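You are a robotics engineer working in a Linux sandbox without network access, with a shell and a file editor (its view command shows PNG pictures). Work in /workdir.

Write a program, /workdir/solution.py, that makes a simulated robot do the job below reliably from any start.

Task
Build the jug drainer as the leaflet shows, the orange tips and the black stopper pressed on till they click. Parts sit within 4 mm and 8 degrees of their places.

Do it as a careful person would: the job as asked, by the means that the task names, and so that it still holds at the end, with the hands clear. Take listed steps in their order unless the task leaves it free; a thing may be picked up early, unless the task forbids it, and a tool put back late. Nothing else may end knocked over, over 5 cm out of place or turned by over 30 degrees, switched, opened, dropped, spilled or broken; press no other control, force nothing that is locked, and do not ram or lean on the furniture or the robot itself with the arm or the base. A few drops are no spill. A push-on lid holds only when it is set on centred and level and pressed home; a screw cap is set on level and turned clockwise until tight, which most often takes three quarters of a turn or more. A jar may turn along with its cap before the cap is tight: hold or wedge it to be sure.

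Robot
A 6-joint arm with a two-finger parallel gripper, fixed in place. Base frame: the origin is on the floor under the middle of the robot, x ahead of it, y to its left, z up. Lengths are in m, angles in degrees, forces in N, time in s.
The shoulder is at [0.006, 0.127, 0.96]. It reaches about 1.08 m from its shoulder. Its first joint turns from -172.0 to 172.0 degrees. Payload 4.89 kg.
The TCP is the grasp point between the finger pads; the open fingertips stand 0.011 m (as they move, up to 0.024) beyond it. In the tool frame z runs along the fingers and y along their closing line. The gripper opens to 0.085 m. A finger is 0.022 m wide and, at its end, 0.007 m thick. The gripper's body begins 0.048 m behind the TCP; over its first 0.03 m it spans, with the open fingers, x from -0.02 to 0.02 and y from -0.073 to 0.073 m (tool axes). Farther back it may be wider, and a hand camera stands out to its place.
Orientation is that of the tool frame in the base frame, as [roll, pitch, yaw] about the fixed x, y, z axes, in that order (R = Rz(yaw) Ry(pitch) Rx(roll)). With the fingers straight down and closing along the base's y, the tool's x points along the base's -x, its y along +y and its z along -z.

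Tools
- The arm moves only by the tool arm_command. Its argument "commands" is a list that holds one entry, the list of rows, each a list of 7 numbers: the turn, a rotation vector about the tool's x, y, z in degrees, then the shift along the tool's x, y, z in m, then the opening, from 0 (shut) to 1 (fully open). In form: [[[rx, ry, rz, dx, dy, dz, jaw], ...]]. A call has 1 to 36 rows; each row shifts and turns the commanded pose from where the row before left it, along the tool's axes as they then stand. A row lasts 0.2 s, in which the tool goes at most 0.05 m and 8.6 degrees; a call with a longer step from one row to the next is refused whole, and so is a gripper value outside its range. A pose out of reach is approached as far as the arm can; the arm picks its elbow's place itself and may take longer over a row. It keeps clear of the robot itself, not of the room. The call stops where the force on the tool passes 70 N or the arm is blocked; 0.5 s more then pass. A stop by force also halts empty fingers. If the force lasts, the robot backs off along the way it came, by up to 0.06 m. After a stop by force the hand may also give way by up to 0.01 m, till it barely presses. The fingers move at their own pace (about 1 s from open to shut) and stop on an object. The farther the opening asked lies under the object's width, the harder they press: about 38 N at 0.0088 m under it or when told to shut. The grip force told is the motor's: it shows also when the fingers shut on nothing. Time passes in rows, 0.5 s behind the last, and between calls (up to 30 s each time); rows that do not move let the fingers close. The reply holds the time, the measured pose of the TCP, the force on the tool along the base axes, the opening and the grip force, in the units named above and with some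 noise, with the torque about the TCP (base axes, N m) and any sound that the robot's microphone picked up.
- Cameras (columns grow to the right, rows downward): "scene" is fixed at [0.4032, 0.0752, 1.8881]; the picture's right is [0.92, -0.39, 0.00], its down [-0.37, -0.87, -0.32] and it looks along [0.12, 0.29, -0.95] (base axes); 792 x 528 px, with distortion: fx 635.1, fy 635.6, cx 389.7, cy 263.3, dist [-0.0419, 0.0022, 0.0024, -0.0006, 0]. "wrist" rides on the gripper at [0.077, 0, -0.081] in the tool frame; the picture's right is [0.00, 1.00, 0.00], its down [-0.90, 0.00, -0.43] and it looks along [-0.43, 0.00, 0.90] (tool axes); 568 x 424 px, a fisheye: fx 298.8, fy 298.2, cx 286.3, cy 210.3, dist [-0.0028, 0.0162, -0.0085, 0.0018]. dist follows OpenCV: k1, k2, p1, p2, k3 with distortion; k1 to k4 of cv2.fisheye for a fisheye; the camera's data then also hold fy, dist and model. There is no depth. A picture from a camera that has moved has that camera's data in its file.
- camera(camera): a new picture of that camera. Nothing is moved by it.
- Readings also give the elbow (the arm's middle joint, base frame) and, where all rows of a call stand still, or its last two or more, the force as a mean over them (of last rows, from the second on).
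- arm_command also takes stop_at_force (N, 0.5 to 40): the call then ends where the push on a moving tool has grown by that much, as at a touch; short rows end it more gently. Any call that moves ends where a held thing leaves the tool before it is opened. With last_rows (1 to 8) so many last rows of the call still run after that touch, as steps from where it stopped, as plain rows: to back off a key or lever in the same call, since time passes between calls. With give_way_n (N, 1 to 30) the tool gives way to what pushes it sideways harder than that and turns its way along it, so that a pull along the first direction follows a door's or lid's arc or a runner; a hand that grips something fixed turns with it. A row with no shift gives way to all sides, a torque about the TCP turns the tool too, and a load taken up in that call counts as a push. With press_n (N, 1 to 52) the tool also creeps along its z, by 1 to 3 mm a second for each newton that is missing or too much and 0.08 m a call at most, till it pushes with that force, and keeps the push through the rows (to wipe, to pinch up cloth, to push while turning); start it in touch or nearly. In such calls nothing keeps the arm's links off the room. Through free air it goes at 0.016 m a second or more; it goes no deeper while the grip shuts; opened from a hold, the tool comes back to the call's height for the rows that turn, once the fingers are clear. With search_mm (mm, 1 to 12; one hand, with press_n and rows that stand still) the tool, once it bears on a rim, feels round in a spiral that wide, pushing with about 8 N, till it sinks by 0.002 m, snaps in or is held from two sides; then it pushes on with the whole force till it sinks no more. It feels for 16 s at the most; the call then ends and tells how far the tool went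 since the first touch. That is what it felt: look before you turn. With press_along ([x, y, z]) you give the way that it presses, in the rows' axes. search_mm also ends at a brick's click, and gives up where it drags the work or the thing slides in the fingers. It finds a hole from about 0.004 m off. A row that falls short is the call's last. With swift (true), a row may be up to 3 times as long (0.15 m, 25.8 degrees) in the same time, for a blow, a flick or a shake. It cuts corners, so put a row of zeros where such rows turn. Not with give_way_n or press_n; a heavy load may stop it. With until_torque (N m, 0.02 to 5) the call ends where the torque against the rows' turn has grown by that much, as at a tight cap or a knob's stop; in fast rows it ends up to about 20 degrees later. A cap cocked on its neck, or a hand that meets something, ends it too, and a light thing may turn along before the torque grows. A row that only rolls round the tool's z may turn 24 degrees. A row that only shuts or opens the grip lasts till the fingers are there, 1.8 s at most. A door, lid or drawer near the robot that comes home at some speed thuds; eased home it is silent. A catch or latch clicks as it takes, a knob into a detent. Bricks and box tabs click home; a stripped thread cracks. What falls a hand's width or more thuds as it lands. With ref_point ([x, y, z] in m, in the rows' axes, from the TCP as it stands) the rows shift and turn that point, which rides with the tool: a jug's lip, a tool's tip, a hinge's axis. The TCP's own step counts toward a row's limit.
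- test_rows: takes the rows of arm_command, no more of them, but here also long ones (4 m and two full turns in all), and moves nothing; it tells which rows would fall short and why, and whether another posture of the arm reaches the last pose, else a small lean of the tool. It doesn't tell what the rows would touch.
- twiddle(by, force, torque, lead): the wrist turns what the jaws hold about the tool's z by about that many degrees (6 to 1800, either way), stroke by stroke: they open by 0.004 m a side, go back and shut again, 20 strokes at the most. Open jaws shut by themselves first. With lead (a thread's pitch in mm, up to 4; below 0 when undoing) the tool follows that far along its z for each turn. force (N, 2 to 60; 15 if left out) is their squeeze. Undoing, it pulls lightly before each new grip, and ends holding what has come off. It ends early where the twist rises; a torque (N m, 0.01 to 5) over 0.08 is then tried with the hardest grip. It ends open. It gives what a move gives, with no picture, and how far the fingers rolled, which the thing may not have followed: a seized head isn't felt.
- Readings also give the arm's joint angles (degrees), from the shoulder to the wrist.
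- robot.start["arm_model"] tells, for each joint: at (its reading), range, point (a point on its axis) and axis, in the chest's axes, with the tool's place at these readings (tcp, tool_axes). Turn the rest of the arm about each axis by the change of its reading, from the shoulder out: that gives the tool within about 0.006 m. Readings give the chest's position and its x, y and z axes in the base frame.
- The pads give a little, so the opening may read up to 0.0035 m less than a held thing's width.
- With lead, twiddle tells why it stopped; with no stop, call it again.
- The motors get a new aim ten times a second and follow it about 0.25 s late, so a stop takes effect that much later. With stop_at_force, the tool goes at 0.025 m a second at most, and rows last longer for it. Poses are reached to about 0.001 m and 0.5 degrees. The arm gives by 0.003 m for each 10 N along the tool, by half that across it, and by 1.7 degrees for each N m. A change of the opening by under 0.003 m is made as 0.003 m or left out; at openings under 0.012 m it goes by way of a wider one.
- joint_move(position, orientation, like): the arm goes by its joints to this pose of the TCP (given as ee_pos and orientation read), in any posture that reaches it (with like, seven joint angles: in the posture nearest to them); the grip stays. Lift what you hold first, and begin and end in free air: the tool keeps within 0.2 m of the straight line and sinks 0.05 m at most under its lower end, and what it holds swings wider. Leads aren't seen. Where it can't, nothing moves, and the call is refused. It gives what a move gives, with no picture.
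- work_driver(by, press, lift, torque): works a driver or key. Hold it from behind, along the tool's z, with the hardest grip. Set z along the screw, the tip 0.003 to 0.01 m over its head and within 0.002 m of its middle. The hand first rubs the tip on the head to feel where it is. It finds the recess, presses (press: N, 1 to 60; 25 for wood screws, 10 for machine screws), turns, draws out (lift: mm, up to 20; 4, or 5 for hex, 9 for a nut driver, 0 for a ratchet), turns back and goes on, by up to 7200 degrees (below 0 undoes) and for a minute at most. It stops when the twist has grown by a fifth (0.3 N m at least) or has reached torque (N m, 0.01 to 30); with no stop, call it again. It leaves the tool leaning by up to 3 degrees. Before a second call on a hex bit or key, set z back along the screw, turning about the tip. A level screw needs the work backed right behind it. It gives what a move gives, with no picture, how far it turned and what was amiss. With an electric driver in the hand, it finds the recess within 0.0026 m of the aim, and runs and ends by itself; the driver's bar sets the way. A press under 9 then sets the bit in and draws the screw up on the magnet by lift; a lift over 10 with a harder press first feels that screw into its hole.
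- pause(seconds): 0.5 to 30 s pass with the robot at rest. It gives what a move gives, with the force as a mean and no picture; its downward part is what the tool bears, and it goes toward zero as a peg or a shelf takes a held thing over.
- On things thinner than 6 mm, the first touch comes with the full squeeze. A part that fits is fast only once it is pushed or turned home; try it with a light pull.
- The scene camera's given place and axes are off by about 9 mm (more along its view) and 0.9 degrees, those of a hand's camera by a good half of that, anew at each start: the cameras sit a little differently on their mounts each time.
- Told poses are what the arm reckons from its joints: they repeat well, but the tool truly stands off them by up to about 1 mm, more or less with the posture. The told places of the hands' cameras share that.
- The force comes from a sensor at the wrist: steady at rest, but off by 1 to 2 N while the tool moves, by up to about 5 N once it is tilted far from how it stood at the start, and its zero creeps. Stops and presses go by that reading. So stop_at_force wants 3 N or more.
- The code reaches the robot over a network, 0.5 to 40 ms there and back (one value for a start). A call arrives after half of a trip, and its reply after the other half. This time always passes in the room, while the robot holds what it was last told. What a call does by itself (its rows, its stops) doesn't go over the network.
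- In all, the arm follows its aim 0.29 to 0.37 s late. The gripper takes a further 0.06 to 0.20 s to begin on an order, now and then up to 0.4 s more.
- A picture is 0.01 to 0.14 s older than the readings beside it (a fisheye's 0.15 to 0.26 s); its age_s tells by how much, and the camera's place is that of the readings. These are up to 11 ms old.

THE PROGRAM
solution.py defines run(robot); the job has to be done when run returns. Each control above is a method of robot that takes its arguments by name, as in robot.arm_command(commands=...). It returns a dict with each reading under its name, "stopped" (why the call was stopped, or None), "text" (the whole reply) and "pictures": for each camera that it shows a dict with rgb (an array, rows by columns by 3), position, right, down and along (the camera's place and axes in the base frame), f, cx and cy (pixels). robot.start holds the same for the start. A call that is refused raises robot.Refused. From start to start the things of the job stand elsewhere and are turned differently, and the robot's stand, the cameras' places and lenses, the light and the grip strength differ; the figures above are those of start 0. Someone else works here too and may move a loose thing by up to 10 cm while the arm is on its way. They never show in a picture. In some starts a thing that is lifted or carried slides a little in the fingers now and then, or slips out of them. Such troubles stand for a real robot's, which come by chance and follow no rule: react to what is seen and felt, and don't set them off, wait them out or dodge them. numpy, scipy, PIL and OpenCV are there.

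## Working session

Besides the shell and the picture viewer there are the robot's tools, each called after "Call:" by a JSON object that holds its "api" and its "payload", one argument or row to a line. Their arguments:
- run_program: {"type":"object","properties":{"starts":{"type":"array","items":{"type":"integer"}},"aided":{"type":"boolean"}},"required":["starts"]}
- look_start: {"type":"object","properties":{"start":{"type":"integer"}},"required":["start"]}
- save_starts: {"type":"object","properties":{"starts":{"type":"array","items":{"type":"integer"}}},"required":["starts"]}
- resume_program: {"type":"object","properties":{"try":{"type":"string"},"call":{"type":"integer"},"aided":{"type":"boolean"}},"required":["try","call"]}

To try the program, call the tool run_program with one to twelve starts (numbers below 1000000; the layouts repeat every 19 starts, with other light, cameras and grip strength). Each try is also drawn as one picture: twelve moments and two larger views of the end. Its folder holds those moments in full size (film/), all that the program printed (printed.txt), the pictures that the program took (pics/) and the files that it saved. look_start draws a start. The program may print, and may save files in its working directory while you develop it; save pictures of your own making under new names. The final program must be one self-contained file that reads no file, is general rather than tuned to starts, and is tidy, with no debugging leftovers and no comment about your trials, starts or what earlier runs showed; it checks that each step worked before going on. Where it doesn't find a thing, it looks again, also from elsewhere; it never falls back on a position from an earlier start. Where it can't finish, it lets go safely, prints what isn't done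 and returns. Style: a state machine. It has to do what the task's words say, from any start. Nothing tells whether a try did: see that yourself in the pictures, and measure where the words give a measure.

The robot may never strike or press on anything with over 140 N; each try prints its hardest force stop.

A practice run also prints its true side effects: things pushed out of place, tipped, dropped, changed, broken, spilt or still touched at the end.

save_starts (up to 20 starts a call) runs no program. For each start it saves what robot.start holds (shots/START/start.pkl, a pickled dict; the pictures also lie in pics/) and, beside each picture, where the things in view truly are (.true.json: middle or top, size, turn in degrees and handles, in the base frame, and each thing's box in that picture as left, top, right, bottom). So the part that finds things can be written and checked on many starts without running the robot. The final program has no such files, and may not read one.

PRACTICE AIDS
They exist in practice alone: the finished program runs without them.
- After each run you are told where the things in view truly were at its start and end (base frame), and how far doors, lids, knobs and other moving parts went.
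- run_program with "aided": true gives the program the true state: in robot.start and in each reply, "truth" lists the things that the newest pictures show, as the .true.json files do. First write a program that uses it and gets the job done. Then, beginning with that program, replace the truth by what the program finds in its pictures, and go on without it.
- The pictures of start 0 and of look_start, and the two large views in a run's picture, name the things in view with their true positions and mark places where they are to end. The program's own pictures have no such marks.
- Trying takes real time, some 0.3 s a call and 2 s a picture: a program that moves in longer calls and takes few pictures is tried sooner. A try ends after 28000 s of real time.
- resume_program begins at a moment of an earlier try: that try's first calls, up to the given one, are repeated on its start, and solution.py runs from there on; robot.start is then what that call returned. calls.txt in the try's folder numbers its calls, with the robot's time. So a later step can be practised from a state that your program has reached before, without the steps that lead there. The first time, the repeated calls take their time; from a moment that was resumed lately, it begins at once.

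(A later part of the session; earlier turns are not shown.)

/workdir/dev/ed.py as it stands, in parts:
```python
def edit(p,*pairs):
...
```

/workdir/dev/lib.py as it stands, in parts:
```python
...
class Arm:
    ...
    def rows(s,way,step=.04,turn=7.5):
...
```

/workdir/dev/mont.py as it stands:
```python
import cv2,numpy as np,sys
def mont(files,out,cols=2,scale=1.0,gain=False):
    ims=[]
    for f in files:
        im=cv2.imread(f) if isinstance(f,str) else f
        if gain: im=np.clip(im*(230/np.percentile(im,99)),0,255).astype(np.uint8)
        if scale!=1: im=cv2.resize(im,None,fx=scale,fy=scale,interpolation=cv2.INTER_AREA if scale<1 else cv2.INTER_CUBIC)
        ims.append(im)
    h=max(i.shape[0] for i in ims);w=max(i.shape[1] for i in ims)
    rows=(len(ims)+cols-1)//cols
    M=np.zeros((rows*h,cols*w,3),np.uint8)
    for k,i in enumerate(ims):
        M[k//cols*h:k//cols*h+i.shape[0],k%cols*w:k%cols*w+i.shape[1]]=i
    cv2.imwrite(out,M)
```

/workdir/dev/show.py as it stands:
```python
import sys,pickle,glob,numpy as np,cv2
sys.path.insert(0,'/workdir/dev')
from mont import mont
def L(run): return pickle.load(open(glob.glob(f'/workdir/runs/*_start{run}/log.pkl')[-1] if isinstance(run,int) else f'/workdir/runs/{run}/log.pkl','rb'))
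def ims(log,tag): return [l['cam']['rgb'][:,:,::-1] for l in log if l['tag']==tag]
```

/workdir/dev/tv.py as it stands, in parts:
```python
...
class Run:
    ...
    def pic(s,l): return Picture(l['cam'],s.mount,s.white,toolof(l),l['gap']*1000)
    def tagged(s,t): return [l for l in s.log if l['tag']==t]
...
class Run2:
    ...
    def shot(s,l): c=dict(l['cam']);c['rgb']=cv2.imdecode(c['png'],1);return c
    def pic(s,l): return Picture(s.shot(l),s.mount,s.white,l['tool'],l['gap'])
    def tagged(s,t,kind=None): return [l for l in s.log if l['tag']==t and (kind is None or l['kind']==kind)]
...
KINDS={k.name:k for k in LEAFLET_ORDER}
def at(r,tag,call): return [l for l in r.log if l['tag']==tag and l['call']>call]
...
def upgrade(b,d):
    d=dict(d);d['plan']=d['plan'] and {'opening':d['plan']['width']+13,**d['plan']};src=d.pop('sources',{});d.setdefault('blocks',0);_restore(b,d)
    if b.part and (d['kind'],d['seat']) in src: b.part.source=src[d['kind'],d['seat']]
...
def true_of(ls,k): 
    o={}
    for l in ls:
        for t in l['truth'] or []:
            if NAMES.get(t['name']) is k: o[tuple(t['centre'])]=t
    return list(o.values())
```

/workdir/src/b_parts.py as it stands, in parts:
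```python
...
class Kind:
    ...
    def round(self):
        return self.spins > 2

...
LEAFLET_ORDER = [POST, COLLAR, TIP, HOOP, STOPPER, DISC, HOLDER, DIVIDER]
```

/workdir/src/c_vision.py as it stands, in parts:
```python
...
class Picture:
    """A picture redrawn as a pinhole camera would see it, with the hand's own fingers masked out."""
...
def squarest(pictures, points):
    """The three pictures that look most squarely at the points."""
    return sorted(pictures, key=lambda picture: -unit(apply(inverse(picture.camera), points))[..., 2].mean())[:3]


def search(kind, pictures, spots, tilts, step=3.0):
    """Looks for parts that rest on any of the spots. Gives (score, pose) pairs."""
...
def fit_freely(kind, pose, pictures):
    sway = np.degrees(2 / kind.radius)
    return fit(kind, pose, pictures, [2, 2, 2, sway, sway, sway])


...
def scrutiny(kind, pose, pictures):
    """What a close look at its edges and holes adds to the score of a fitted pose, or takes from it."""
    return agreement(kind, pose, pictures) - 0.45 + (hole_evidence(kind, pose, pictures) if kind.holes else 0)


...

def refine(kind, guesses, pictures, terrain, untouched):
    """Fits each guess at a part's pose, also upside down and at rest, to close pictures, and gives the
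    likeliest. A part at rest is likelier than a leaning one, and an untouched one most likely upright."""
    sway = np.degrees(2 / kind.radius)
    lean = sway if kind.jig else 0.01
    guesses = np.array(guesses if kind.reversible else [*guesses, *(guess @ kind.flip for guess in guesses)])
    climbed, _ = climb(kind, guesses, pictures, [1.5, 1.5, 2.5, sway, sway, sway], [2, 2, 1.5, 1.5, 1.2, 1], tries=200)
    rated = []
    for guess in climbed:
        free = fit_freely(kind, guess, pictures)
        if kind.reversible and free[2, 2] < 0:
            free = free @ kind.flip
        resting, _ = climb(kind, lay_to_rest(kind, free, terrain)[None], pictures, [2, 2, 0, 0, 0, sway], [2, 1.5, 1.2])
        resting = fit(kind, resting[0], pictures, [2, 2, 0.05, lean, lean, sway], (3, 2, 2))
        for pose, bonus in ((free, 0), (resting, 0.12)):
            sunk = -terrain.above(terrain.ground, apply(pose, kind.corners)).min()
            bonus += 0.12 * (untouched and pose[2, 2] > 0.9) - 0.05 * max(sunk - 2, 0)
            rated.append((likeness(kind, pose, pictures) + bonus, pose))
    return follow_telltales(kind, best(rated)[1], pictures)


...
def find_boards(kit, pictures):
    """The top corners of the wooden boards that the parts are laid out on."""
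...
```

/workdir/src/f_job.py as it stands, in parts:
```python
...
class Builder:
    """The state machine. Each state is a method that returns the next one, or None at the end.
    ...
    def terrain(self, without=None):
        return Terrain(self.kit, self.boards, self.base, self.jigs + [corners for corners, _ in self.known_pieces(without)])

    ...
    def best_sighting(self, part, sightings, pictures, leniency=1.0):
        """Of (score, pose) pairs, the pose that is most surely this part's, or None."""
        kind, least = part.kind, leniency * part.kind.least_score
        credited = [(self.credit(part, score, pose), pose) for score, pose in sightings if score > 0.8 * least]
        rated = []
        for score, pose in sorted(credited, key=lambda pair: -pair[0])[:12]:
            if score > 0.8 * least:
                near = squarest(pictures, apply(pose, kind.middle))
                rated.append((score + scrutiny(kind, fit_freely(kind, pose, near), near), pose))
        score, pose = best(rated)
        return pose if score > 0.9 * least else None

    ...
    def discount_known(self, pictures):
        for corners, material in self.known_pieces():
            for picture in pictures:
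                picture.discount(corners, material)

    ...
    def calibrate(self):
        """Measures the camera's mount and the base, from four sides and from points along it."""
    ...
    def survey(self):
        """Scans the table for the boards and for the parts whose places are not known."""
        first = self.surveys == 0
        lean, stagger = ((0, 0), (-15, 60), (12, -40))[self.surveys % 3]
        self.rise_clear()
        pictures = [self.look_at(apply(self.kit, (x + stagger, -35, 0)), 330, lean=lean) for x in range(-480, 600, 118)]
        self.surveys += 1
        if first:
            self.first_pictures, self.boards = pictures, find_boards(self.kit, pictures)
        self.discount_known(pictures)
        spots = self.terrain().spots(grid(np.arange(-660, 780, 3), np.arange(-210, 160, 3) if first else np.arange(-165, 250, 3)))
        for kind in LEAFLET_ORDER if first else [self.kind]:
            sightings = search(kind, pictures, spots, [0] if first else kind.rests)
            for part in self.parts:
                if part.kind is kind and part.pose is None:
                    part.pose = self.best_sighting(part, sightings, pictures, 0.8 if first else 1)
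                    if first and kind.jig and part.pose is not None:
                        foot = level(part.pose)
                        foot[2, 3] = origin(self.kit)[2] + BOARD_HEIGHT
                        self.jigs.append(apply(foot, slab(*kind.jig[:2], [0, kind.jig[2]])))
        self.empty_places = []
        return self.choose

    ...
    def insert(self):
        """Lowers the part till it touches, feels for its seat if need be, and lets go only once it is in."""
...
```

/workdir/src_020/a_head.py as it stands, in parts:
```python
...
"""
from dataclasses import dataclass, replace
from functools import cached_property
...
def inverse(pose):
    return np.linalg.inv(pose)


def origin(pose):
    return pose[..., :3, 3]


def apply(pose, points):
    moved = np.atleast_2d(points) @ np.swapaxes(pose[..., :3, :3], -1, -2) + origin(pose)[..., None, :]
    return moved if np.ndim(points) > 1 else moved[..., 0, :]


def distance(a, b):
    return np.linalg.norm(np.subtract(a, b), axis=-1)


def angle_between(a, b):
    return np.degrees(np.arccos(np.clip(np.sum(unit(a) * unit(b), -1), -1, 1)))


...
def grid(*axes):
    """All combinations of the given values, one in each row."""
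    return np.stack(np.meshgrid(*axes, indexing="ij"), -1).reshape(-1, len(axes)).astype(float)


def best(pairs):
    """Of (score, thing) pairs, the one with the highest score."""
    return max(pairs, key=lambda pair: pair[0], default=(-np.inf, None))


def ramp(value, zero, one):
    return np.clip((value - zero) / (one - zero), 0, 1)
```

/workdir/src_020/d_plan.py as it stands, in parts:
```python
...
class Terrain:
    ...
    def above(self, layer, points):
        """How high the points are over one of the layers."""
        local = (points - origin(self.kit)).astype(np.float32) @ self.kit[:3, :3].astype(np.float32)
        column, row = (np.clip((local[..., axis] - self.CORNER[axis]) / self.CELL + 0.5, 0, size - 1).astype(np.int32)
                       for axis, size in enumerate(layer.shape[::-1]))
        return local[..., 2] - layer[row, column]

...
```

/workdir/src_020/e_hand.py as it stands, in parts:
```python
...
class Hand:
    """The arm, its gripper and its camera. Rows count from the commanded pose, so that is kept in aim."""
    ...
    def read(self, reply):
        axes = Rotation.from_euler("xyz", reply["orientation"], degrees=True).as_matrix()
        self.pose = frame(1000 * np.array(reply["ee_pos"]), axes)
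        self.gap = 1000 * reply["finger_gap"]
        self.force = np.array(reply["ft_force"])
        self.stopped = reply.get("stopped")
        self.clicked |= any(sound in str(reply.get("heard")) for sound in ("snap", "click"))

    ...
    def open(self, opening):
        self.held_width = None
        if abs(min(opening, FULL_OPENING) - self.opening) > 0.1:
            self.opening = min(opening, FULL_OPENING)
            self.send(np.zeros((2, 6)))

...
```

```bash
cd /workdir; sed -n 290,560p src/f_job.py; cat dev/y_dev.py dev/h_drop.py dev/mk.sh dev/t15.py dev/tv.py
```

```text
            places = self.free_places(terrain)
            ends = np.concatenate([places @ attitudes(kind, tilt, np.inf)[0] for tilt in (0, *kind.topples_upright)])
            plans.append(plan_move(kind, part.pose, ends, 5 if part.tilt < 45 else 3, terrain, shunned, tight=tight))
        return cheapest(plans)

    def make_thorough_plan(self, part, terrain, shunned):
        """Also weighs tight grips, and first laying the part in the open, where it can be taken better."""
        kind, plans = self.kind, [self.make_plan(part, terrain, shunned)]
        if plans[0] and plans[0].cost < 6.5:
            return plans[0]
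        plans.append(self.make_plan(part, terrain, shunned, tight=True))
        places = self.free_places(terrain)
        lying = min(kind.rests, key=lambda tilt: abs(tilt - 90))
        if abs(lying - 90) < 5:
            ends = places[::2] @ attitudes(kind, lying, np.inf)[0]
            sequels = [self.make_plan(Part(kind, end), terrain, []) for end in ends]
            penalties = np.array([1.5 + sequel.cost if sequel else np.inf for sequel in sequels])
            plans.append(plan_move(kind, part.pose, ends, penalties, terrain, shunned, tight=True))
        if distance(part.middle, origin(places[0])) > 70:
            bottom = part.middle * (1, 1, 0) + apply(part.pose, kind.corners)[:, 2].min() * Z
            plans.append(plan_move(kind, part.pose, places @ shift(-bottom) @ part.pose, 10, terrain, shunned, tight=True))
        return cheapest(plans)

    def pick(self):
        hand, part, kind = self.hand, self.part, self.kind
        self.plan = plan = self.make_thorough_plan(part, self.terrain(without=part), self.shunned)
        if plan is None or plan.cost > 18 and self.plan_to_shove():
            return self.shove
        self.shunned.append(plan.start @ plan.grip)
        hand.travel(shift(55 * Z) @ plan.start @ plan.grip, self.terrain(), margin=25)
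        picture = hand.look()
        pose = fit(kind, plan.start, [picture], [1.5, 1.5, 0.2, 0.3, 0.3, 0.5], (4, 3, 2))
        if match(kind, pose[None], [picture], 1.5, shown=0.3)[0] < 0.6 * kind.least_score:
            return self.choose
        tool = pose @ plan.grip
        hand.open(plan.opening)
        hand.move(shift(52 * Z) @ tool)
        if hand.move(tool, 3, touch=5):
            if origin(hand.pose)[2] > origin(tool)[2] + 4:
                hand.rise(45, 10)
                return self.inspect
            hand.rise(0.7 + fingertip(plan.width) - fingertip(hand.gap))
        if not hand.take(plan.width):
            self.release()
            return self.inspect
        self.shunned.pop()
        self.insertions = 0
        part.source = part.middle if part.source is None else part.source
        plan.grip = shift((origin(hand.pose) - origin(tool))[2] * pose[2, :3]) @ plan.grip
        hand.rise(20, 10)
        return self.carry if plan.final else self.set_down

    def carry_to(self, pose):
        load = apply(inverse(self.plan.grip), self.kind.surface)
        self.hand.travel(pose @ self.plan.grip, self.terrain(without=self.part), load, margin=22 + 25 * min(self.blocks, 3))

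    def carry(self):
        self.carry_to(shift((self.kind.entry - self.kind.let_go + 20) * Z) @ self.plan.end)
        return self.align

    def measure_grip(self, picture):
        """The part's pose in the fingers. It may have slid down, unless a touch has told its height, or swung."""
        hand = self.hand
        sideways = unit(hand.pose[:3, 1] * (1, 1, 0))
        pivot = frame(apply(hand.pose, 10 * Z), np.c_[np.cross(sideways, Z), sideways, Z])
        slides = [0] if self.insertions else np.arange(-18, 2, 1.5)
        slips = grid([-2, 0, 2], [0], slides, np.arange(-9, 9.1, 1.5) if self.kind is HOOP else [0], np.arange(-15, 15.1, 0.5), [0])
        poses = pivot @ nudge(slips) @ inverse(pivot) @ hand.pose @ inverse(self.plan.grip)
        scores = match(self.kind, poses, [picture], 2.5, shown=0.15) - (abs(slips) / (40, 1, 300, 80, 80, 1)).sum(1)
        sway = np.degrees(0.25 / self.kind.radius)
        return fit(self.kind, poses[scores.argmax()], [picture], [0.15, 0.05, 0.3, sway / 3, sway, 0.1], (3, 2, 2), pivot)

    def align(self):
        """Measures the base and how the part sits in the fingers, and brings the part over its seat."""
        hand, kind, plan = self.hand, self.kind, self.plan
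        for _ in range(3):
            picture = hand.look()
            base = settle_base(self.base, [picture])
            plan.end, self.base = base @ inverse(self.base) @ plan.end, base
            pose = self.measure_grip(picture)
            plan.slide += origin(hand.pose @ inverse(plan.grip))[2] - origin(pose)[2]
            plan.grip = inverse(pose) @ hand.pose
            goal = shift((kind.entry - kind.let_go + 9) * Z) @ plan.end
            miss = distance(apply(pose, kind.corners)[:, :2], apply(goal, kind.corners)[:, :2]).max()
            hand.move(goal @ plan.grip, 10)
            if miss < 2:
                break
        return self.insert

    def insert(self):
        """Lowers the part till it touches, feels for its seat if need be, and lets go only once it is in."""
        hand, kind, plan = self.hand, self.kind, self.plan
        goal, rim = plan.end @ plan.grip, kind.entry - kind.let_go

        def height():
            return origin(hand.pose)[2] - origin(goal)[2]

        def is_in():
            return hand.clicked or height() < 4 or height() + plan.slide < (rim - 1.7 if kind.clicks else min(0.55 * rim, 22))

        touched = hand.move(shift(-(plan.slide + 6) * Z) @ goal, 2.5, touch=5)
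        touch = height()
        if touched and not is_in() and (self.insertions or not kind.jig):
            hand.press(10, search_mm=4)
        if (touched or kind.let_go) and is_in():
            if not kind.let_go and not hand.clicked:
                hand.press(30 if kind.clicks else 8)
            self.part.pose = self.seat_pose(kind, self.seat)
            self.release()
            return self.press_home if kind.clicks and not hand.clicked else self.verify
        slid = max(touch - rim, -plan.slide)
        plan.grip, plan.slide = shift(slid * plan.end[2, :3]) @ plan.grip, plan.slide + slid
        hand.rise(rim + slid + 9 - height(), 8)
        self.insertions += 1
        if self.insertions < 3:
            return self.align
        plan.end, plan.final = plan.start, False
        return self.set_down

    def release(self):
        self.hand.open(self.plan.opening)
        self.hand.aim = self.hand.pose
        self.hand.rise(50)

    def press_home(self):
        """Presses the part on from above with the shut fingers, and feels how high it then stands."""
        hand, part = self.hand, self.part
        top = apply(self.seat_pose(self.kind, self.seat), 2 * self.kind.middle)
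        tools = shift(top + fingertip(0) * Z) @ turn(Z, np.arange(0, 360, 30)) @ turn(Y, 180)
        tool = tools[self.terrain(without=part).cost(tools, 0, 0).argmin()]
        hand.travel(shift(30 * Z) @ tool, self.terrain(), margin=20)
        hand.open(0)
        hand.clicked = False
        touched = hand.move(shift(-4 * Z) @ tool, 2, touch=5)
        if touched:
            hand.press(38)
        height = origin(hand.pose)[2] - origin(tool)[2]
        hand.rise(40)
        if hand.clicked or touched and height < 2:
            part.seat = self.seat
            return self.choose
        self.empty_places.append(part.middle)
        return self.seek

    def sits(self, part, seat, pictures):
        """Measures a part near a seat, and tells whether it sits in it."""
        kind, wanted = part.kind, self.seat_pose(part.kind, seat)
        heights = np.arange(0, min(kind.entry, 15) + 1, 3)
        starts, fits = shift(heights[:, None] * Z) @ wanted, []
        for spread, tries, bonus in (([0.5, 0.5, 1, 2.5, 2.5, 1], 80, 0.2), ([2, 2, 2, 7, 7, 6], 400, 0)):
            poses, scores = climb(kind.crown, starts, pictures, spread, [2.5, 2, 1.5, 1.5], starts, tries)
            pose = poses[(scores - heights / 300).argmax()]
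            pose = fit(kind.crown, pose, pictures, [0.3, 0.3, 1, 1, 1, 1], pivot=shift(origin(pose)))
            fits.append((likeness(kind.crown, pose, pictures) + bonus, pose))
        score, pose = best(fits)
        if score < 1.15:
            return False
        part.pose = pose @ kind.flip if kind in (POST, HOLDER) and is_upside_down(kind, pose, pictures) else pose
        offset = part.middle - apply(wanted, kind.middle)
        return distance(np.maximum(offset, (-99, -99, 0)), 0) < 4 and part.tilt < 6 + 120 / kind.radius

    def verify(self):
        if self.sits(self.part, self.seat, self.look_closely(self.part)):
            self.part.seat = self.seat
        return self.choose if self.attempts == 1 and self.part.seat is not None else self.inspect

    # ------------------------------------------------------------ states: trouble and the end

    def set_down(self):
        self.carry_to(shift(30 * Z) @ self.plan.end)
        self.hand.move(shift(-4 * Z) @ self.plan.end @ self.plan.grip, 2, touch=4)
        self.part.pose = self.plan.end
        self.release()
        return self.inspect if self.insertions or self.blocks else self.choose

    def plan_to_shove(self):
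        return plan_shove(self.kind, self.part.pose, self.terrain(without=self.part), self.terrain(), self.shunned)

    def shove(self):
        """Shoves a part that the fingers cannot get round to where they can."""
        hand, part, plan = self.hand, self.part, self.plan_to_shove()
        if plan is None:
            self.attempts += 2
            self.empty_places.append(part.middle)
            return self.seek
        tool, way = plan
        self.shunned.append(tool)
        hand.open(0)
        hand.travel(shift(30 * Z) @ tool, self.terrain(), margin=25)
        if hand.move(shift(-1.5 * Z) @ tool, 3, touch=4):
            hand.rise(1)
        start = origin(hand.aim)
        hand.move(shift(way) @ hand.aim, 5, touch=6)
        gone = (origin(hand.aim) - start) * (1, 1, 0)
        part.source = part.middle if part.source is None else part.source
        part.pose = shift(gone - unit(gone) * min(12, distance(gone, 0))) @ part.pose
        hand.move(shift(50 * Z - 6 * unit(way)) @ hand.aim, 15)
        return self.inspect

    def recover(self):
        """A part has slipped out: lets it come to rest, and looks for it where it fell."""
        self.part.pose = self.hand.pose @ inverse(self.plan.grip)
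        self.hand.open(self.plan.opening)
        self.robot.pause(seconds=2)
        self.hand.rise(50)
        return self.seek

    def back_off(self):
        """Draws a blocked arm up from things, or, high over them, toward the middle of its reach."""
        hand = self.hand
        self.attempts += 1
        self.blocks += bool(hand.stopped)
        if self.attempts > self.MOST_ATTEMPTS or self.kit is None:
            return self.give_up
        outward = (origin(hand.pose) - SHOULDER) * (1, 1, 0)
        high = origin(hand.pose)[2] > origin(self.kit)[2] + 210
        hand.move(shift(np.clip(550 - distance(outward, 0), -60, 60) * unit(outward) * high + (25 if high else 45) * Z) @ hand.aim, 10)
        if hand.held_width:
            return self.carry if self.plan.final else self.set_down
        return self.inspect if self.surveys else self.find_base

    def inspect(self):
        """Looks over the base and what is built, with the hand clear; what is out of place is taken up again."""
        self.rise_clear()
        pictures = [self.look_at(apply(self.kit, (x, -10, 60)), 290, lean=lean, side=side)
                    for x, lean, side in ((-90, 15, 15), (0, -10, 0), (90, 15, -15))]
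        self.base = follow_base(self.base, pictures)
        capped = [part.seat for part in self.parts if part.kind is TIP]
        for part in self.parts:
            if part.seat is None or part.kind.clicks or part.kind is POST and part.seat in capped:
                continue
            part.pose = self.seat_pose(part.kind, part.seat)
            if not self.sits(replace(part), part.seat, pictures) and not self.sits(part, part.seat, self.look_closely(part)):
                part.seat = None
                self.repairs += 1
        if not self.open_steps():
            print("The jug drainer is built.")
            return None
        return self.give_up if self.repairs > self.MOST_REPAIRS else self.choose

    def give_up(self):
        """Puts back what is in the hand, draws the hand away and tells what is left to do."""
        try:
            if self.hand.held_width:
                self.plan.end = self.plan.start
                self.set_down()
            if self.kit is not None:
                self.rise_clear()
        except (Slipped, Blocked, self.robot.Refused):
            self.hand.open(FULL_OPENING)
        print("Not done:", ", ".join(f"{kind.name} {seat + 1}" for kind, seat in self.open_steps()))


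def run(robot):
    Builder(robot).run()


# ======================= dev harness
import pickle as _pk, time as _tm, traceback as _tb
np.set_printoptions(precision=1,suppress=True,linewidth=200)
_LOG=[];_OUT=[];_B=[None];_ST=['']
def say(*a): _OUT.append(' '.join(str(x) for x in a))
class _Proxy:
    def __init__(s,r): s.r=r;s.start=r.start;s.Refused=r.Refused;s.last=r.start;s.n=0
    def __getattr__(s,name):
        f=getattr(s.r,name)
        def g(**k):
            s.n+=1
            try: o=f(**k)
            except s.r.Refused as e: say('   REFUSED',e);raise
            if 'ee_pos' in o: s.last=o
            if name=='camera':
                b=_B[0];c=dict(o['pictures'][k['camera']]);c['png']=cv2.imencode('.png',c.pop('rgb'))[1]
                _LOG.append(dict(tag=_ST[0],call=s.n,cam=c,tool=b.hand.pose,gap=b.hand.gap,truth=o.get('truth'),mount=b.hand.mount,white=b.hand.white,base=b.base,kind=b.kind and b.kind.name,seat=b.seat,pose=b.part and b.part.pose,grip=b.plan and b.plan.grip,keys=list(o)))
            x={a:v for a,v in o.items() if a in('heard','stopped') and v or a.startswith('the tool')}
            if x or 'press_n' in k: say('   >',s.n,{a:v for a,v in k.items() if a!='commands'},str(x)[:230],o.get('ft_force'),'z %.1f'%(1000*o['ee_pos'][2]) if 'ee_pos' in o else '')
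            return o
        return g
def _where(b,T,k):
    return '%s tilt %.0f'%(apply(inverse(b.kit)@T,k.middle),angle_between(T[:3,2],Z))
def _truth(b,kind,near):
    names={'post':'jug post','collar':'splash collar','orange tip':'post tip','hoop':'lid hoop','stopper':'drain stopper','divider':'holder divider'}
    c=[t for l in [l for l in _LOG if l['tag']!='state'][-2:] for t in l['truth'] or [] if t['name']==names.get(kind.name,kind.name)]
    if not c: return ''
    t=min(c,key=lambda t:distance(np.array(t['centre'])*1000,near));return 'ERR %s true tilt %d'%(near-np.array(t['centre'])*1000,t['tilt'])
def _snap(b):
    import copy
    d={k:v for k,v in vars(b).items() if k not in('robot','hand','parts','part','kind','plan','_g','first_pictures')}
    d['parts']=[dict(vars(p),kind=p.kind.name) for p in b.parts];d['part']=b.parts.index(b.part) if b.part in b.parts else None
    d['kind']=b.kind and b.kind.name;d['plan']=b.plan and vars(b.plan);d['hand']={k:v for k,v in vars(b.hand).items() if k!='robot'}
    return copy.deepcopy(d)
def _restore(b,d):
    import copy
    d=copy.deepcopy(d);K={k.name:k for k in LEAFLET_ORDER};vars(b.hand).update(d.pop('hand'));vars(b).update(d)
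    b.parts=[Part(**dict(p,kind=K[p['kind']])) for p in d['parts']];b.part=None if d['part'] is None else b.parts[d['part']]
    b.kind=K.get(d['kind']);b.plan=d['plan'] and Plan(**d['plan']);b._g=b.plan and b.plan.grip
def _wrap(name):
    f=getattr(Builder,name)
    def g(b):
        _ST[0]=name;r=b.robot;t=_tm.process_time();say('%s call %d t=%.0f %s %s'%(name.upper(),r.n,r.last['clock'],b.kind.name if b.kind else '',b.seat))
        _LOG.append(dict(tag='state',name=name,call=r.n,snap=_snap(b),truth=None))
        try: nxt=f(b)
        except (Slipped,Blocked) as e: say('   EXC',type(e).__name__,'err',origin(b.hand.pose),_tb.extract_tb(e.__traceback__)[1].line[:70]);raise
        if name in('locate','verify','seek') and b.part and b.part.pose is not None: say('  ',_where(b,b.part.pose,b.kind),_truth(b,b.kind,b.part.middle),'seat',b.part.seat)
        if name=='calibrate': say('   mount',origin(b.hand.mount),rotation_vector(np.eye(4),b.hand.mount),'base',origin(b.base))
        if name=='survey':
            for p in [p for p in b.parts if b.kind in(None,p.kind) and p.seat is None]: say('    ',p.kind.name,p.pose is not None and _where(b,p.pose,p.kind))
        if name=='pick' and b.plan:
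            p=b.plan;say('   plan cost %.1f final %s w %s lean %.0f->%.0f gap %.1f'%(p.cost,p.final,p.width,angle_between((p.start@p.grip)[:3,2],-Z),angle_between((p.end@p.grip)[:3,2],-Z),b.hand.gap),origin(p.grip));b._g=p.grip
        if name=='align': d=inverse(b._g)@b.plan.grip;say('   slip',origin(d),rotation_vector(np.eye(4),d),'goal z %.1f'%origin(b.plan.end@b.plan.grip)[2])
        if _tm.process_time()-t>3: say('   cpu %.0f'%(_tm.process_time()-t))
        return _HOOK(b,name,nxt)
    setattr(Builder,name,g)
for _n in('shove find_base calibrate survey choose locate seek pick carry align insert press_home set_down verify recover back_off inspect give_up').split(): _wrap(_n)
_move=Hand.move
def _m(h,goal,pace=40.,touch=None):
    r=_move(h,goal,pace,touch);e=origin(h.pose)-origin(goal)
    if not r and distance(e,0)>1.3: say('   lag',e,pace)
    return r
Hand.move=_m
def _HOOK(b,name,nxt): return nxt
def run(robot):
    r=_Proxy(robot);b=_B[0]=Builder(r)
    try: b.run()
    except Exception: say(_tb.format_exc());print(_tb.format_exc()[-600:])
    finally:
        _pk.dump(_LOG,open('log.pkl','wb'));open('o.txt','w').write('\n'.join(_OUT))

_R=[None];_DROP=[None];_DONE=set();_SKIP=[0]
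_send=Hand.send
def _s(h,steps,**o):
    if _DROP[0] is not None and h.held_width and 'press_n' not in o:
        if _DROP[0]<len(steps):
            n=_DROP[0];_DROP[0]=None
            rows=[[*map(float,s),(h.opening if i<n else min(h.gap+8,85))/85] for i,s in enumerate(list(steps[:n+3]))]
            rows=(rows+[[0]*6+[min(h.gap+8,85)/85]]*2)[:36]
            h.opening=min(h.gap+8,85);h.read(h.robot.arm_command(commands=[rows]));h.aim=h.pose;h.held_width=None
            say('   DROPPED at',apply(inverse(_B[0].kit),origin(h.pose)));raise Slipped
        _DROP[0]-=len(steps)
    return _send(h,steps,**o)
Hand.send=_s
def _HOOK(b,name,nxt):
    if _R[0] is None: _R[0]=np.random.default_rng(int(b.robot.start['pictures']['scene']['rgb'].sum()))
    key=(b.kind and b.kind.name,b.seat)
    if name=='pick' and b.hand.held_width and key not in _DONE:
        _DONE.add(key)
        if _R[0].random()<(0.25 if len(b.kind.seats)>1 else 0.4): _DROP[0]=int(_R[0].integers(0,42))
    if name in('align','set_down'): _DROP[0]=None
    return nxt
#!/bin/bash
cd /workdir; cat src/[a-x]_*.py > solution.py
[ "$1" = final ] && exit
cat dev/y_dev.py >> solution.py
[ -n "$1" ] && cat "$1" >> solution.py
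python -c "import solution"
exec(open('/workdir/dev/tv.py').read())
def calib(name):
    r=Run2(name);s=[l for l in r.log if l['tag']=='state' and l['name']=='calibrate'][0];ls=at(r,'calibrate',0)[:8];sv=r.tagged('survey')
    if len(ls)<8 or name<'021': ls=ls[:4]+[sv[i] for i in(6,5,3,2)]
    b=Builder.__new__(Builder);b.hand=Hand.__new__(Hand);upgrade(b,s['snap'])
    ps=[Picture(r.shot(l),np.eye(4),r.white,l['tool'],l['gap']) for l in ls];it=iter(ps*3);b.look_at=lambda *a,**k:next(it)
    t0=time.time();n=b.calibrate().__name__;d=inverse(r.mount)@b.hand.mount
    o='%s %s base %s mount %s %s a %.2f %.0fs'%(name,n,origin(inverse(r.base)@b.base).round(1),origin(d).round(1),rotation_vector(np.eye(4),d).round(1),agreement(BASE,b.base,ps),time.time()-t0)
    r.mount=b.hand.mount;ls=sv[:10];it=(r.pic(l) for l in ls);b.rise_clear=lambda:0;b.parts=[Part(k) for k in LEAFLET_ORDER for _ in k.seats];b.surveys=0;b.jigs=[];t0=time.time();b.survey();bad=[]
    for p in b.parts:
        C=true_of(ls,p.kind)
        if p.pose is None: bad.append(p.kind.name+' missing')
        elif C and min(distance(p.middle,np.array(t['centre'])*1000) for t in C)>8: bad.append('%s %.0f'%(p.kind.name,min(distance(p.middle,np.array(t['centre'])*1000) for t in C)))
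    print(o,'%.0fs'%(time.time()-t0),bad,flush=True)
for n in ALL[int(sys.argv[1])::2] if len(sys.argv[1])==1 else sys.argv[1:]: calib(n)
import sys,pickle,glob,time
sys.path.insert(0,'/workdir/dev')
from mont import mont
from show import L
for f in sorted(glob.glob('/workdir/src/[a-x]_*.py')): exec(compile(open(f).read(),f,'exec'))
np.set_printoptions(precision=2,suppress=True,linewidth=200)
NAMES={'jug post':POST,'splash collar':COLLAR,'post tip':TIP,'lid hoop':HOOP,'drain stopper':STOPPER,'drain disc':DISC,'spoon holder':HOLDER,'holder divider':DIVIDER}
RUNS=['009_start%d'%k for k in(3,4,5,7,8,10,11,12,13,14,15,19)]+['008_start%d'%k for k in(1,2,9,18)]+['007_start6']
def toolof(l): return frame(l['p']*1000,l['R'])
class Run:
    def __init__(s,name):
        s.log=L(name);s.name=name;B,yaw=s.log[0]['base'];s.base=shift(B*1000)@turn(Z,yaw);k=s.log[0]['cal']
        s.mount=shift(k[:3])@turn(-k[3:6])
        s.white=np.median([Picture(l['cam'],s.mount,None,toolof(l),l['gap']*1000).white for l in s.log[1:5]],0)
    def pic(s,l): return Picture(l['cam'],s.mount,s.white,toolof(l),l['gap']*1000)
    def tagged(s,t): return [l for l in s.log if l['tag']==t]
def truepose(t):
    k=NAMES[t['name']];return k,shift(np.array(t['centre'])*1000)@turn(Z,t['yaw'])@shift(-k.middle)
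def draw(p,items,box=60,scale=3,at=None):
    im=np.clip(p.rgb[:,:,::-1]*215,0,255).astype(np.uint8);im[p.valid==0]=im[p.valid==0]//2+np.uint8([0,0,60])
    P=[p.project(apply(T,k.outline(origin(inverse(T)@p.camera),int(max(60,2*k.radius)))[0])) for k,T in items]
    o=np.zeros(2,int)
    if box:
        m=((P[0].min(0)+P[0].max(0))/2 if at is None else p.project(at)).astype(int);o=np.clip(m,box,np.array(im.shape[1::-1])-box)-box;im=im[o[1]:o[1]+2*box,o[0]:o[0]+2*box]
    im=cv2.resize(im,None,fx=scale,fy=scale,interpolation=cv2.INTER_CUBIC)
    for px in P:
        for q in (px-o+.5)*scale-.5:
            if abs(q).max()<5000: cv2.circle(im,(int(q[0]*16),int(q[1]*16)),12,(255,0,255),-1,cv2.LINE_AA,4)
    return im
class Run2:
    def __init__(s,name):
        s.log=L(name);s.name=name;l=[l for l in s.log if l['tag']=='survey'][0];s.mount=l['mount'];s.white=l['white'];s.base=l['base']
        s.truth0={}
    def shot(s,l): c=dict(l['cam']);c['rgb']=cv2.imdecode(c['png'],1);return c
    def pic(s,l): return Picture(s.shot(l),s.mount,s.white,l['tool'],l['gap'])
    def tagged(s,t,kind=None): return [l for l in s.log if l['tag']==t and (kind is None or l['kind']==kind)]
    def builder(s):
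        b=Builder.__new__(Builder);b.boards,b.jigs,b.parts,b.empty_places,b.shunned=[],[],[],[],[];b.part=None;b.sources={};b.kind=None;b.adopt_base(s.base);return b
KINDS={k.name:k for k in LEAFLET_ORDER}
def at(r,tag,call): return [l for l in r.log if l['tag']==tag and l['call']>call]
_h=open('/workdir/dev/y_dev.py').read();exec(_h[_h.index('def _snap'):_h.index('def _wrap')])
def upgrade(b,d):
    d=dict(d);d['plan']=d['plan'] and {'opening':d['plan']['width']+13,**d['plan']};src=d.pop('sources',{});d.setdefault('blocks',0);_restore(b,d)
    if b.part and (d['kind'],d['seat']) in src: b.part.source=src[d['kind'],d['seat']]
def state(r,name,call):
    l=[l for l in r.log if l['tag']=='state' and l['name']==name and l['call']>=call][0]
    b=Builder.__new__(Builder);b.hand=Hand.__new__(Hand);upgrade(b,l['snap']);b.first_pictures=r.first
    return b
Run2.first=cached_property(lambda s:[s.pic(l) for l in s.tagged('survey')[:10]]);Run2.first.__set_name__(Run2,'first')

import os
ALL=[os.path.basename(os.path.dirname(f)) for f in sorted(glob.glob('/workdir/runs/0[1-9]*/log.pkl')) if f.split('/')[3][:3]>='014' and os.path.getsize(f)>3e6]
_RE={}
for _f in glob.glob('/workdir/dev/recal*.pkl'): _RE.update(pickle.load(open(_f,'rb')))
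_init=Run2.__init__
def _i(s,name,re=True):
    _init(s,name)
    if re and name in _RE:
        s.base,s.mount=_RE[name]
        s.white=np.mean([Picture(s.shot(l),s.mount,None,l['tool'],l['gap']).white for l in s.tagged('find_base')[-2:]],0)
Run2.__init__=_i
def true_of(ls,k): 
    o={}
    for l in ls:
        for t in l['truth'] or []:
            if NAMES.get(t['name']) is k: o[tuple(t['centre'])]=t
    return list(o.values())
```

```bash
cd /workdir; cat dev/ed.py; python - <<'E'
import sys;sys.path.insert(0,'dev')
from ed import edit
edit('src/f_job.py',
(('        rated = []\n        for score, pose in sorted(credited','        score, pose = best(rated)\n'),
'''        terrain, rated = self.terrain(), []
        for score, pose in sorted(credited, key=lambda pair: -pair[0])[:40]:
            if score > 0.8 * least:
                near = squarest(pictures, apply(pose, kind.middle))
                pose = fit_freely(kind, pose, near)
                rated.append((score + scrutiny(kind, pose, near) - oddness(kind, pose, terrain, part.source is None), pose))
'''))
E
sed -n 75,92p src/f_job.py; grep -n "def refine" -B12 -A22 src/c_vision.py | head -5
```

```text
def edit(p,*pairs):
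    p='/workdir/'+p;s=open(p).read()
    for a,b in pairs:
        if isinstance(a,tuple):
            i=s.index(a[0]);j=s.index(a[1],i);s=s[:i]+b+s[j:]
        else:
            assert a in s,a;s=s.replace(a,b)
    open(p,'w').write(s)
        return [seat for kind, seat in self.open_steps()
                if kind is self.kind and distance(origin(self.seat_pose(kind, seat))[:2], point[:2]) < radius]

    def credit(self, part, score, pose):
        """The score of a sighting of the part, less what speaks against it: that another part or a jig is there,
        that the place has proved empty, or that it looked the same before the part was taken from elsewhere."""
        kind, middle = part.kind, apply(pose, part.kind.middle)
        taken = [(other.middle, max(18, 0.6 * kind.radius) if other.kind is kind and other.seat is None else 12)
                 for other in self.known(without=part)]
        taken += [(jig.mean(0), 14) for jig in self.jigs] + [(place, 8) for place in self.empty_places]
        if any(distance(middle, place) < radius for place, radius in taken):
            return 0
        if part.source is None or distance(middle, part.source) < kind.radius:
            return score
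        return score - 1.5 * max(match(kind, pose[None], self.first_pictures, 2.5)[0] - 0.35, 0)

    def best_sighting(self, part, sightings, pictures, leniency=1.0):
        """Of (score, pose) pairs, the pose that is most surely this part's, or None."""
318-        pose = max(pose, pose @ sign.twin, key=lambda pose: telltale_evidence(sign, pose, pictures))
319-    return pose
320-
321-
322-def lay_to_rest(kind, pose, terrain):
```

```bash
cd /workdir; python - <<'E'
import sys;sys.path.insert(0,'dev')
from ed import edit
edit('src/c_vision.py',
('def refine(kind, guesses','''def oddness(kind, pose, terrain, untouched):
    """How unlikely a pose is: sunk into the ground, or, for an untouched part, leaning or far to the back."""
    sunk = -terrain.above(terrain.ground, apply(pose, kind.corners)).min()
    back = origin(inverse(terrain.kit) @ pose)[1]
    return 0.3 * ramp(sunk, 4, 14) + untouched * (0.25 * ramp(pose[2, 2], 0.97, 0.85) + 0.2 * ramp(back, 90, 120))


def refine(kind, guesses'''))
edit('src/f_job.py',
('''        self.discount_known(pictures)
        spots = self.terrain().spots(grid(''','''        spots = self.terrain().spots(grid('''),
('''        for kind in LEAFLET_ORDER if first else [self.kind]:
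            sightings''','''        for kind in LEAFLET_ORDER if first else [self.kind]:
            self.discount_known(pictures)
            sightings'''),
('self.first_pictures, self.boards = pictures, find_boards(self.kit, pictures)','self.first_pictures, self.boards = deepcopy(pictures), find_boards(self.kit, pictures)'))
edit('src/a_head.py',('from dataclasses','from copy import deepcopy\nfrom dataclasses'))
E
export OMP_NUM_THREADS=1 OPENBLAS_NUM_THREADS=1
(timeout 570 python dev/t15.py 0 > /tmp/a0.txt 2>&1 &) ; timeout 570 python dev/t15.py 1 > /tmp/a1.txt 2>&1; sleep 5; cat /tmp/a0.txt /tmp/a1.txt | cut -d' ' -f1,2 --complement | wc -l;  cat /tmp/a0.txt /tmp/a1.txt | sed 's/base.* a / /' | sort
```

```text
30
014_start1 survey  0.65 5s 36s []
014_start11 survey  0.59 5s 36s []
014_start2 survey  0.57 4s 34s []
014_start4 survey  0.61 5s 37s ['post 9']
014_start7 survey  0.60 4s 38s []
014_start8 survey  0.59 4s 36s []
015_start20 survey  0.60 4s 33s []
015_start21 survey  0.62 4s 31s []
015_start23 survey  0.63 4s 30s []
015_start24 survey  0.59 4s 30s []
015_start25 survey  0.64 4s 32s ['post 165']
015_start26 survey  0.57 4s 31s []
015_start27 survey  0.63 4s 31s []
016_start28 survey  0.62 4s 33s []
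016_start30 survey  0.59 4s 31s ['post 23', 'divider 12']
016_start35 survey  0.63 4s 33s []
016_start38 survey  0.58 4s 30s []
017_start40 survey  0.60 4s 32s []
017_start41 survey  0.55 4s 32s ['post 21']
017_start42 survey  0.60 4s 33s ['post 9']
017_start43 survey  0.64 4s 31s []
017_start44 survey  0.60 4s 30s []
017_start45 survey  0.55 4s 30s []
017_start46 survey  0.62 4s 30s []
020_start47 survey  0.62 4s 28s []
020_start48 survey  0.56 4s 27s ['drain disc missing']
020_start49 survey  0.07 3s 27s []
020_start50 survey  0.61 3s 27s []
020_start51 survey  0.62 3s 28s []
020_start52 survey  0.63 3s 27s []
```

```bash
cd /workdir; cat > dev/t32.py <<'E'
exec(open('/workdir/dev/tv.py').read())
def go(name,kinds):
    r=Run2(name);s=[l for l in r.log if l['tag']=='state' and l['name']=='calibrate'][0];ls=at(r,'calibrate',0)[:8];sv=r.tagged('survey')
    if len(ls)<8 or name<'021': ls=ls[:4]+[sv[i] for i in(6,5,3,2)]
    b=Builder.__new__(Builder);b.hand=Hand.__new__(Hand);upgrade(b,s['snap'])
    ps=[Picture(r.shot(l),np.eye(4),r.white,l['tool'],l['gap']) for l in ls];it=iter(ps*3);b.look_at=lambda *a,**k:next(it)
    b.calibrate();r.mount=b.hand.mount;ls=sv[:10];pictures=[r.pic(l) for l in ls]
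    b.parts=[];b.jigs=[];b.boards=find_boards(b.kit,pictures);terrain=b.terrain()
    spots=terrain.spots(grid(np.arange(-660,780,3),np.arange(-210,160,3)))
    for kind in kinds:
        C=np.array([t['centre'] for t in true_of(ls,kind)])*1000;print(name,kind.name,apply(inverse(b.kit),C).round(0).tolist())
        S=sorted(search(kind,pictures,spots,[0]),key=lambda p:-p[0])[:40];rows=[]
        for sc,pose in S:
            near=squarest(pictures,apply(pose,kind.middle));f=fit_freely(kind,pose,near);m=apply(f,kind.middle)
            rows.append((sc+scrutiny(kind,f,near)-oddness(kind,f,terrain,True),'%.2f scr %.2f odd %.2f at %s tilt %.0f err %.0f'%(sc,scrutiny(kind,f,near),oddness(kind,f,terrain,True),apply(inverse(b.kit),m).round(0),angle_between(f[:3,2],Z),distance(C,m).min())))
        for t,s in sorted(rows,reverse=True)[:10]: print('  %.2f'%t,s)
go(sys.argv[1],[KINDS[k] for k in sys.argv[2:]])
E
export OMP_NUM_THREADS=1 OPENBLAS_NUM_THREADS=1
(python dev/t32.py 015_start25 post; python dev/t32.py 017_start41 post)> /tmp/a0.txt & python dev/t32.py 016_start30 post divider; python dev/t32.py 020_start48 "drain disc"; wait; cat /tmp/a0.txt
```

```text
016_start30 post [[-430.0, 50.0, 83.0], [-344.0, 46.0, 83.0], [-258.0, 43.0, 83.0]]
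  0.88 0.71 scr 0.17 odd 0.00 at [-429.   50.   83.] tilt 0 err 1
  0.88 0.71 scr 0.16 odd 0.00 at [-429.   50.   83.] tilt 0 err 1
  0.85 0.69 scr 0.16 odd 0.00 at [-429.   50.   83.] tilt 0 err 1
  0.81 0.70 scr 0.12 odd 0.00 at [-344.   46.  105.] tilt 0 err 23
  0.79 0.68 scr 0.11 odd 0.00 at [-344.   46.   82.] tilt 0 err 1
  0.73 0.68 scr 0.07 odd 0.01 at [-258.   42.   80.] tilt 2 err 3
  0.66 0.69 scr 0.08 odd 0.11 at [-344.   46.   77.] tilt 1 err 6
  0.58 0.68 scr 0.03 odd 0.13 at [-258.   43.   76.] tilt 1 err 7
  0.52 0.60 scr -0.08 odd 0.00 at [-262.   48.   83.] tilt 6 err 6
  0.51 0.60 scr -0.08 odd 0.00 at [-427.   46.   83.] tilt 4 err 5
016_start30 divider [[335.0, 67.0, 53.0]]
  0.70 0.61 scr 0.09 odd 0.00 at [336.  67.  65.] tilt 3 err 12
  0.65 0.57 scr 0.08 odd 0.00 at [337.  67.  63.] tilt 3 err 11
  0.49 0.43 scr 0.06 odd 0.00 at [337.  68.  62.] tilt 2 err 10
  0.34 0.38 scr -0.04 odd 0.00 at [337.  58.  62.] tilt 4 err 13
  0.23 0.40 scr -0.17 odd 0.00 at [344.  66.  71.] tilt 3 err 20
  0.20 0.38 scr -0.18 odd 0.00 at [336.  85.  60.] tilt 4 err 20
  0.19 0.34 scr -0.16 odd 0.00 at [339.  64.  59.] tilt 8 err 9
  0.12 0.32 scr -0.20 odd 0.00 at [351.  68.  64.] tilt 10 err 19
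  0.09 0.31 scr -0.21 odd 0.01 at [343.  91.  61.] tilt 4 err 26
  0.06 0.30 scr -0.24 odd 0.00 at [343.  72.  64.] tilt 7 err 15
020_start48 drain disc [[397.0, -85.0, 21.0]]
  0.18 0.61 scr -0.20 odd 0.22 at [652. 128.  20.] tilt 17 err 332
  0.14 0.61 scr -0.27 odd 0.20 at [402. 161.  21.] tilt 10 err 245
  0.13 0.60 scr -0.21 odd 0.26 at [653. 129.  19.] tilt 20 err 333
  0.11 0.62 scr -0.21 odd 0.30 at [398. 163.  20.] tilt 23 err 248
  0.10 0.57 scr -0.13 odd 0.35 at [654. 126.  18.] tilt 26 err 332
  0.07 0.57 scr -0.20 odd 0.30 at [654. 130.  17.] tilt 22 err 335
  0.05 0.52 scr -0.27 odd 0.20 at [394. 166.  18.] tilt 7 err 250
  -0.01 0.52 scr -0.28 odd 0.26 at [435. 159.  12.] tilt 12 err 246
  -0.01 0.49 scr -0.24 odd 0.26 at [619. 126.  21.] tilt 20 err 306
  -0.04 0.47 scr -0.40 odd 0.10 at [282.  57.  28.] tilt 23 err 183
015_start25 post [[-456.0, 70.0, 83.0], [-371.0, 69.0, 83.0], [-285.0, 69.0, 83.0]]
  0.86 0.66 scr 0.20 odd 0.00 at [-456.   69.   83.] tilt 0 err 1
  0.86 0.66 scr 0.20 odd 0.00 at [-285.   68.   82.] tilt 0 err 1
  0.84 0.65 scr 0.19 odd 0.00 at [-456.   69.  106.] tilt 0 err 23
  0.83 0.68 scr 0.15 odd 0.01 at [-456.   69.   80.] tilt 0 err 3
  0.78 0.70 scr 0.16 odd 0.07 at [-456.   69.   78.] tilt 0 err 5
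  0.77 0.72 scr 0.15 odd 0.09 at [-285.   68.   77.] tilt 1 err 6
  0.76 0.73 scr 0.15 odd 0.11 at [-285.   68.   76.] tilt 0 err 7
  0.55 0.61 scr -0.05 odd 0.00 at [-293.  -96.   84.] tilt 7 err 165
  0.55 0.61 scr 0.03 odd 0.09 at [-371.   80.   77.] tilt 4 err 12
  0.51 0.59 scr -0.08 odd 0.00 at [-299.  -95.   87.] tilt 1 err 165
017_start41 post [[-443.0, 123.0, 84.0], [-359.0, 103.0, 84.0], [-275.0, 84.0, 84.0]]
  0.66 0.61 scr 0.06 odd 0.02 at [-275.   83.   80.] tilt 2 err 4
  0.62 0.67 scr 0.04 odd 0.09 at [-275.   83.   77.] tilt 1 err 7
  0.62 0.63 scr 0.19 odd 0.20 at [-443.  123.  105.] tilt 0 err 21
  0.60 0.61 scr 0.03 odd 0.04 at [-276.   88.   84.] tilt 6 err 4
  0.60 0.67 scr 0.05 odd 0.12 at [-275.   83.   76.] tilt 1 err 8
  0.55 0.74 scr 0.11 odd 0.30 at [-443.  123.   77.] tilt 0 err 7
  0.54 0.63 scr 0.04 odd 0.13 at [-359.  103.   78.] tilt 2 err 6
  0.54 0.63 scr 0.11 odd 0.20 at [-443.  122.   81.] tilt 1 err 3
  0.54 0.73 scr 0.11 odd 0.30 at [-443.  123.   77.] tilt 0 err 7
  0.53 0.62 scr 0.03 odd 0.12 at [-359.  102.   78.] tilt 1 err 6
```

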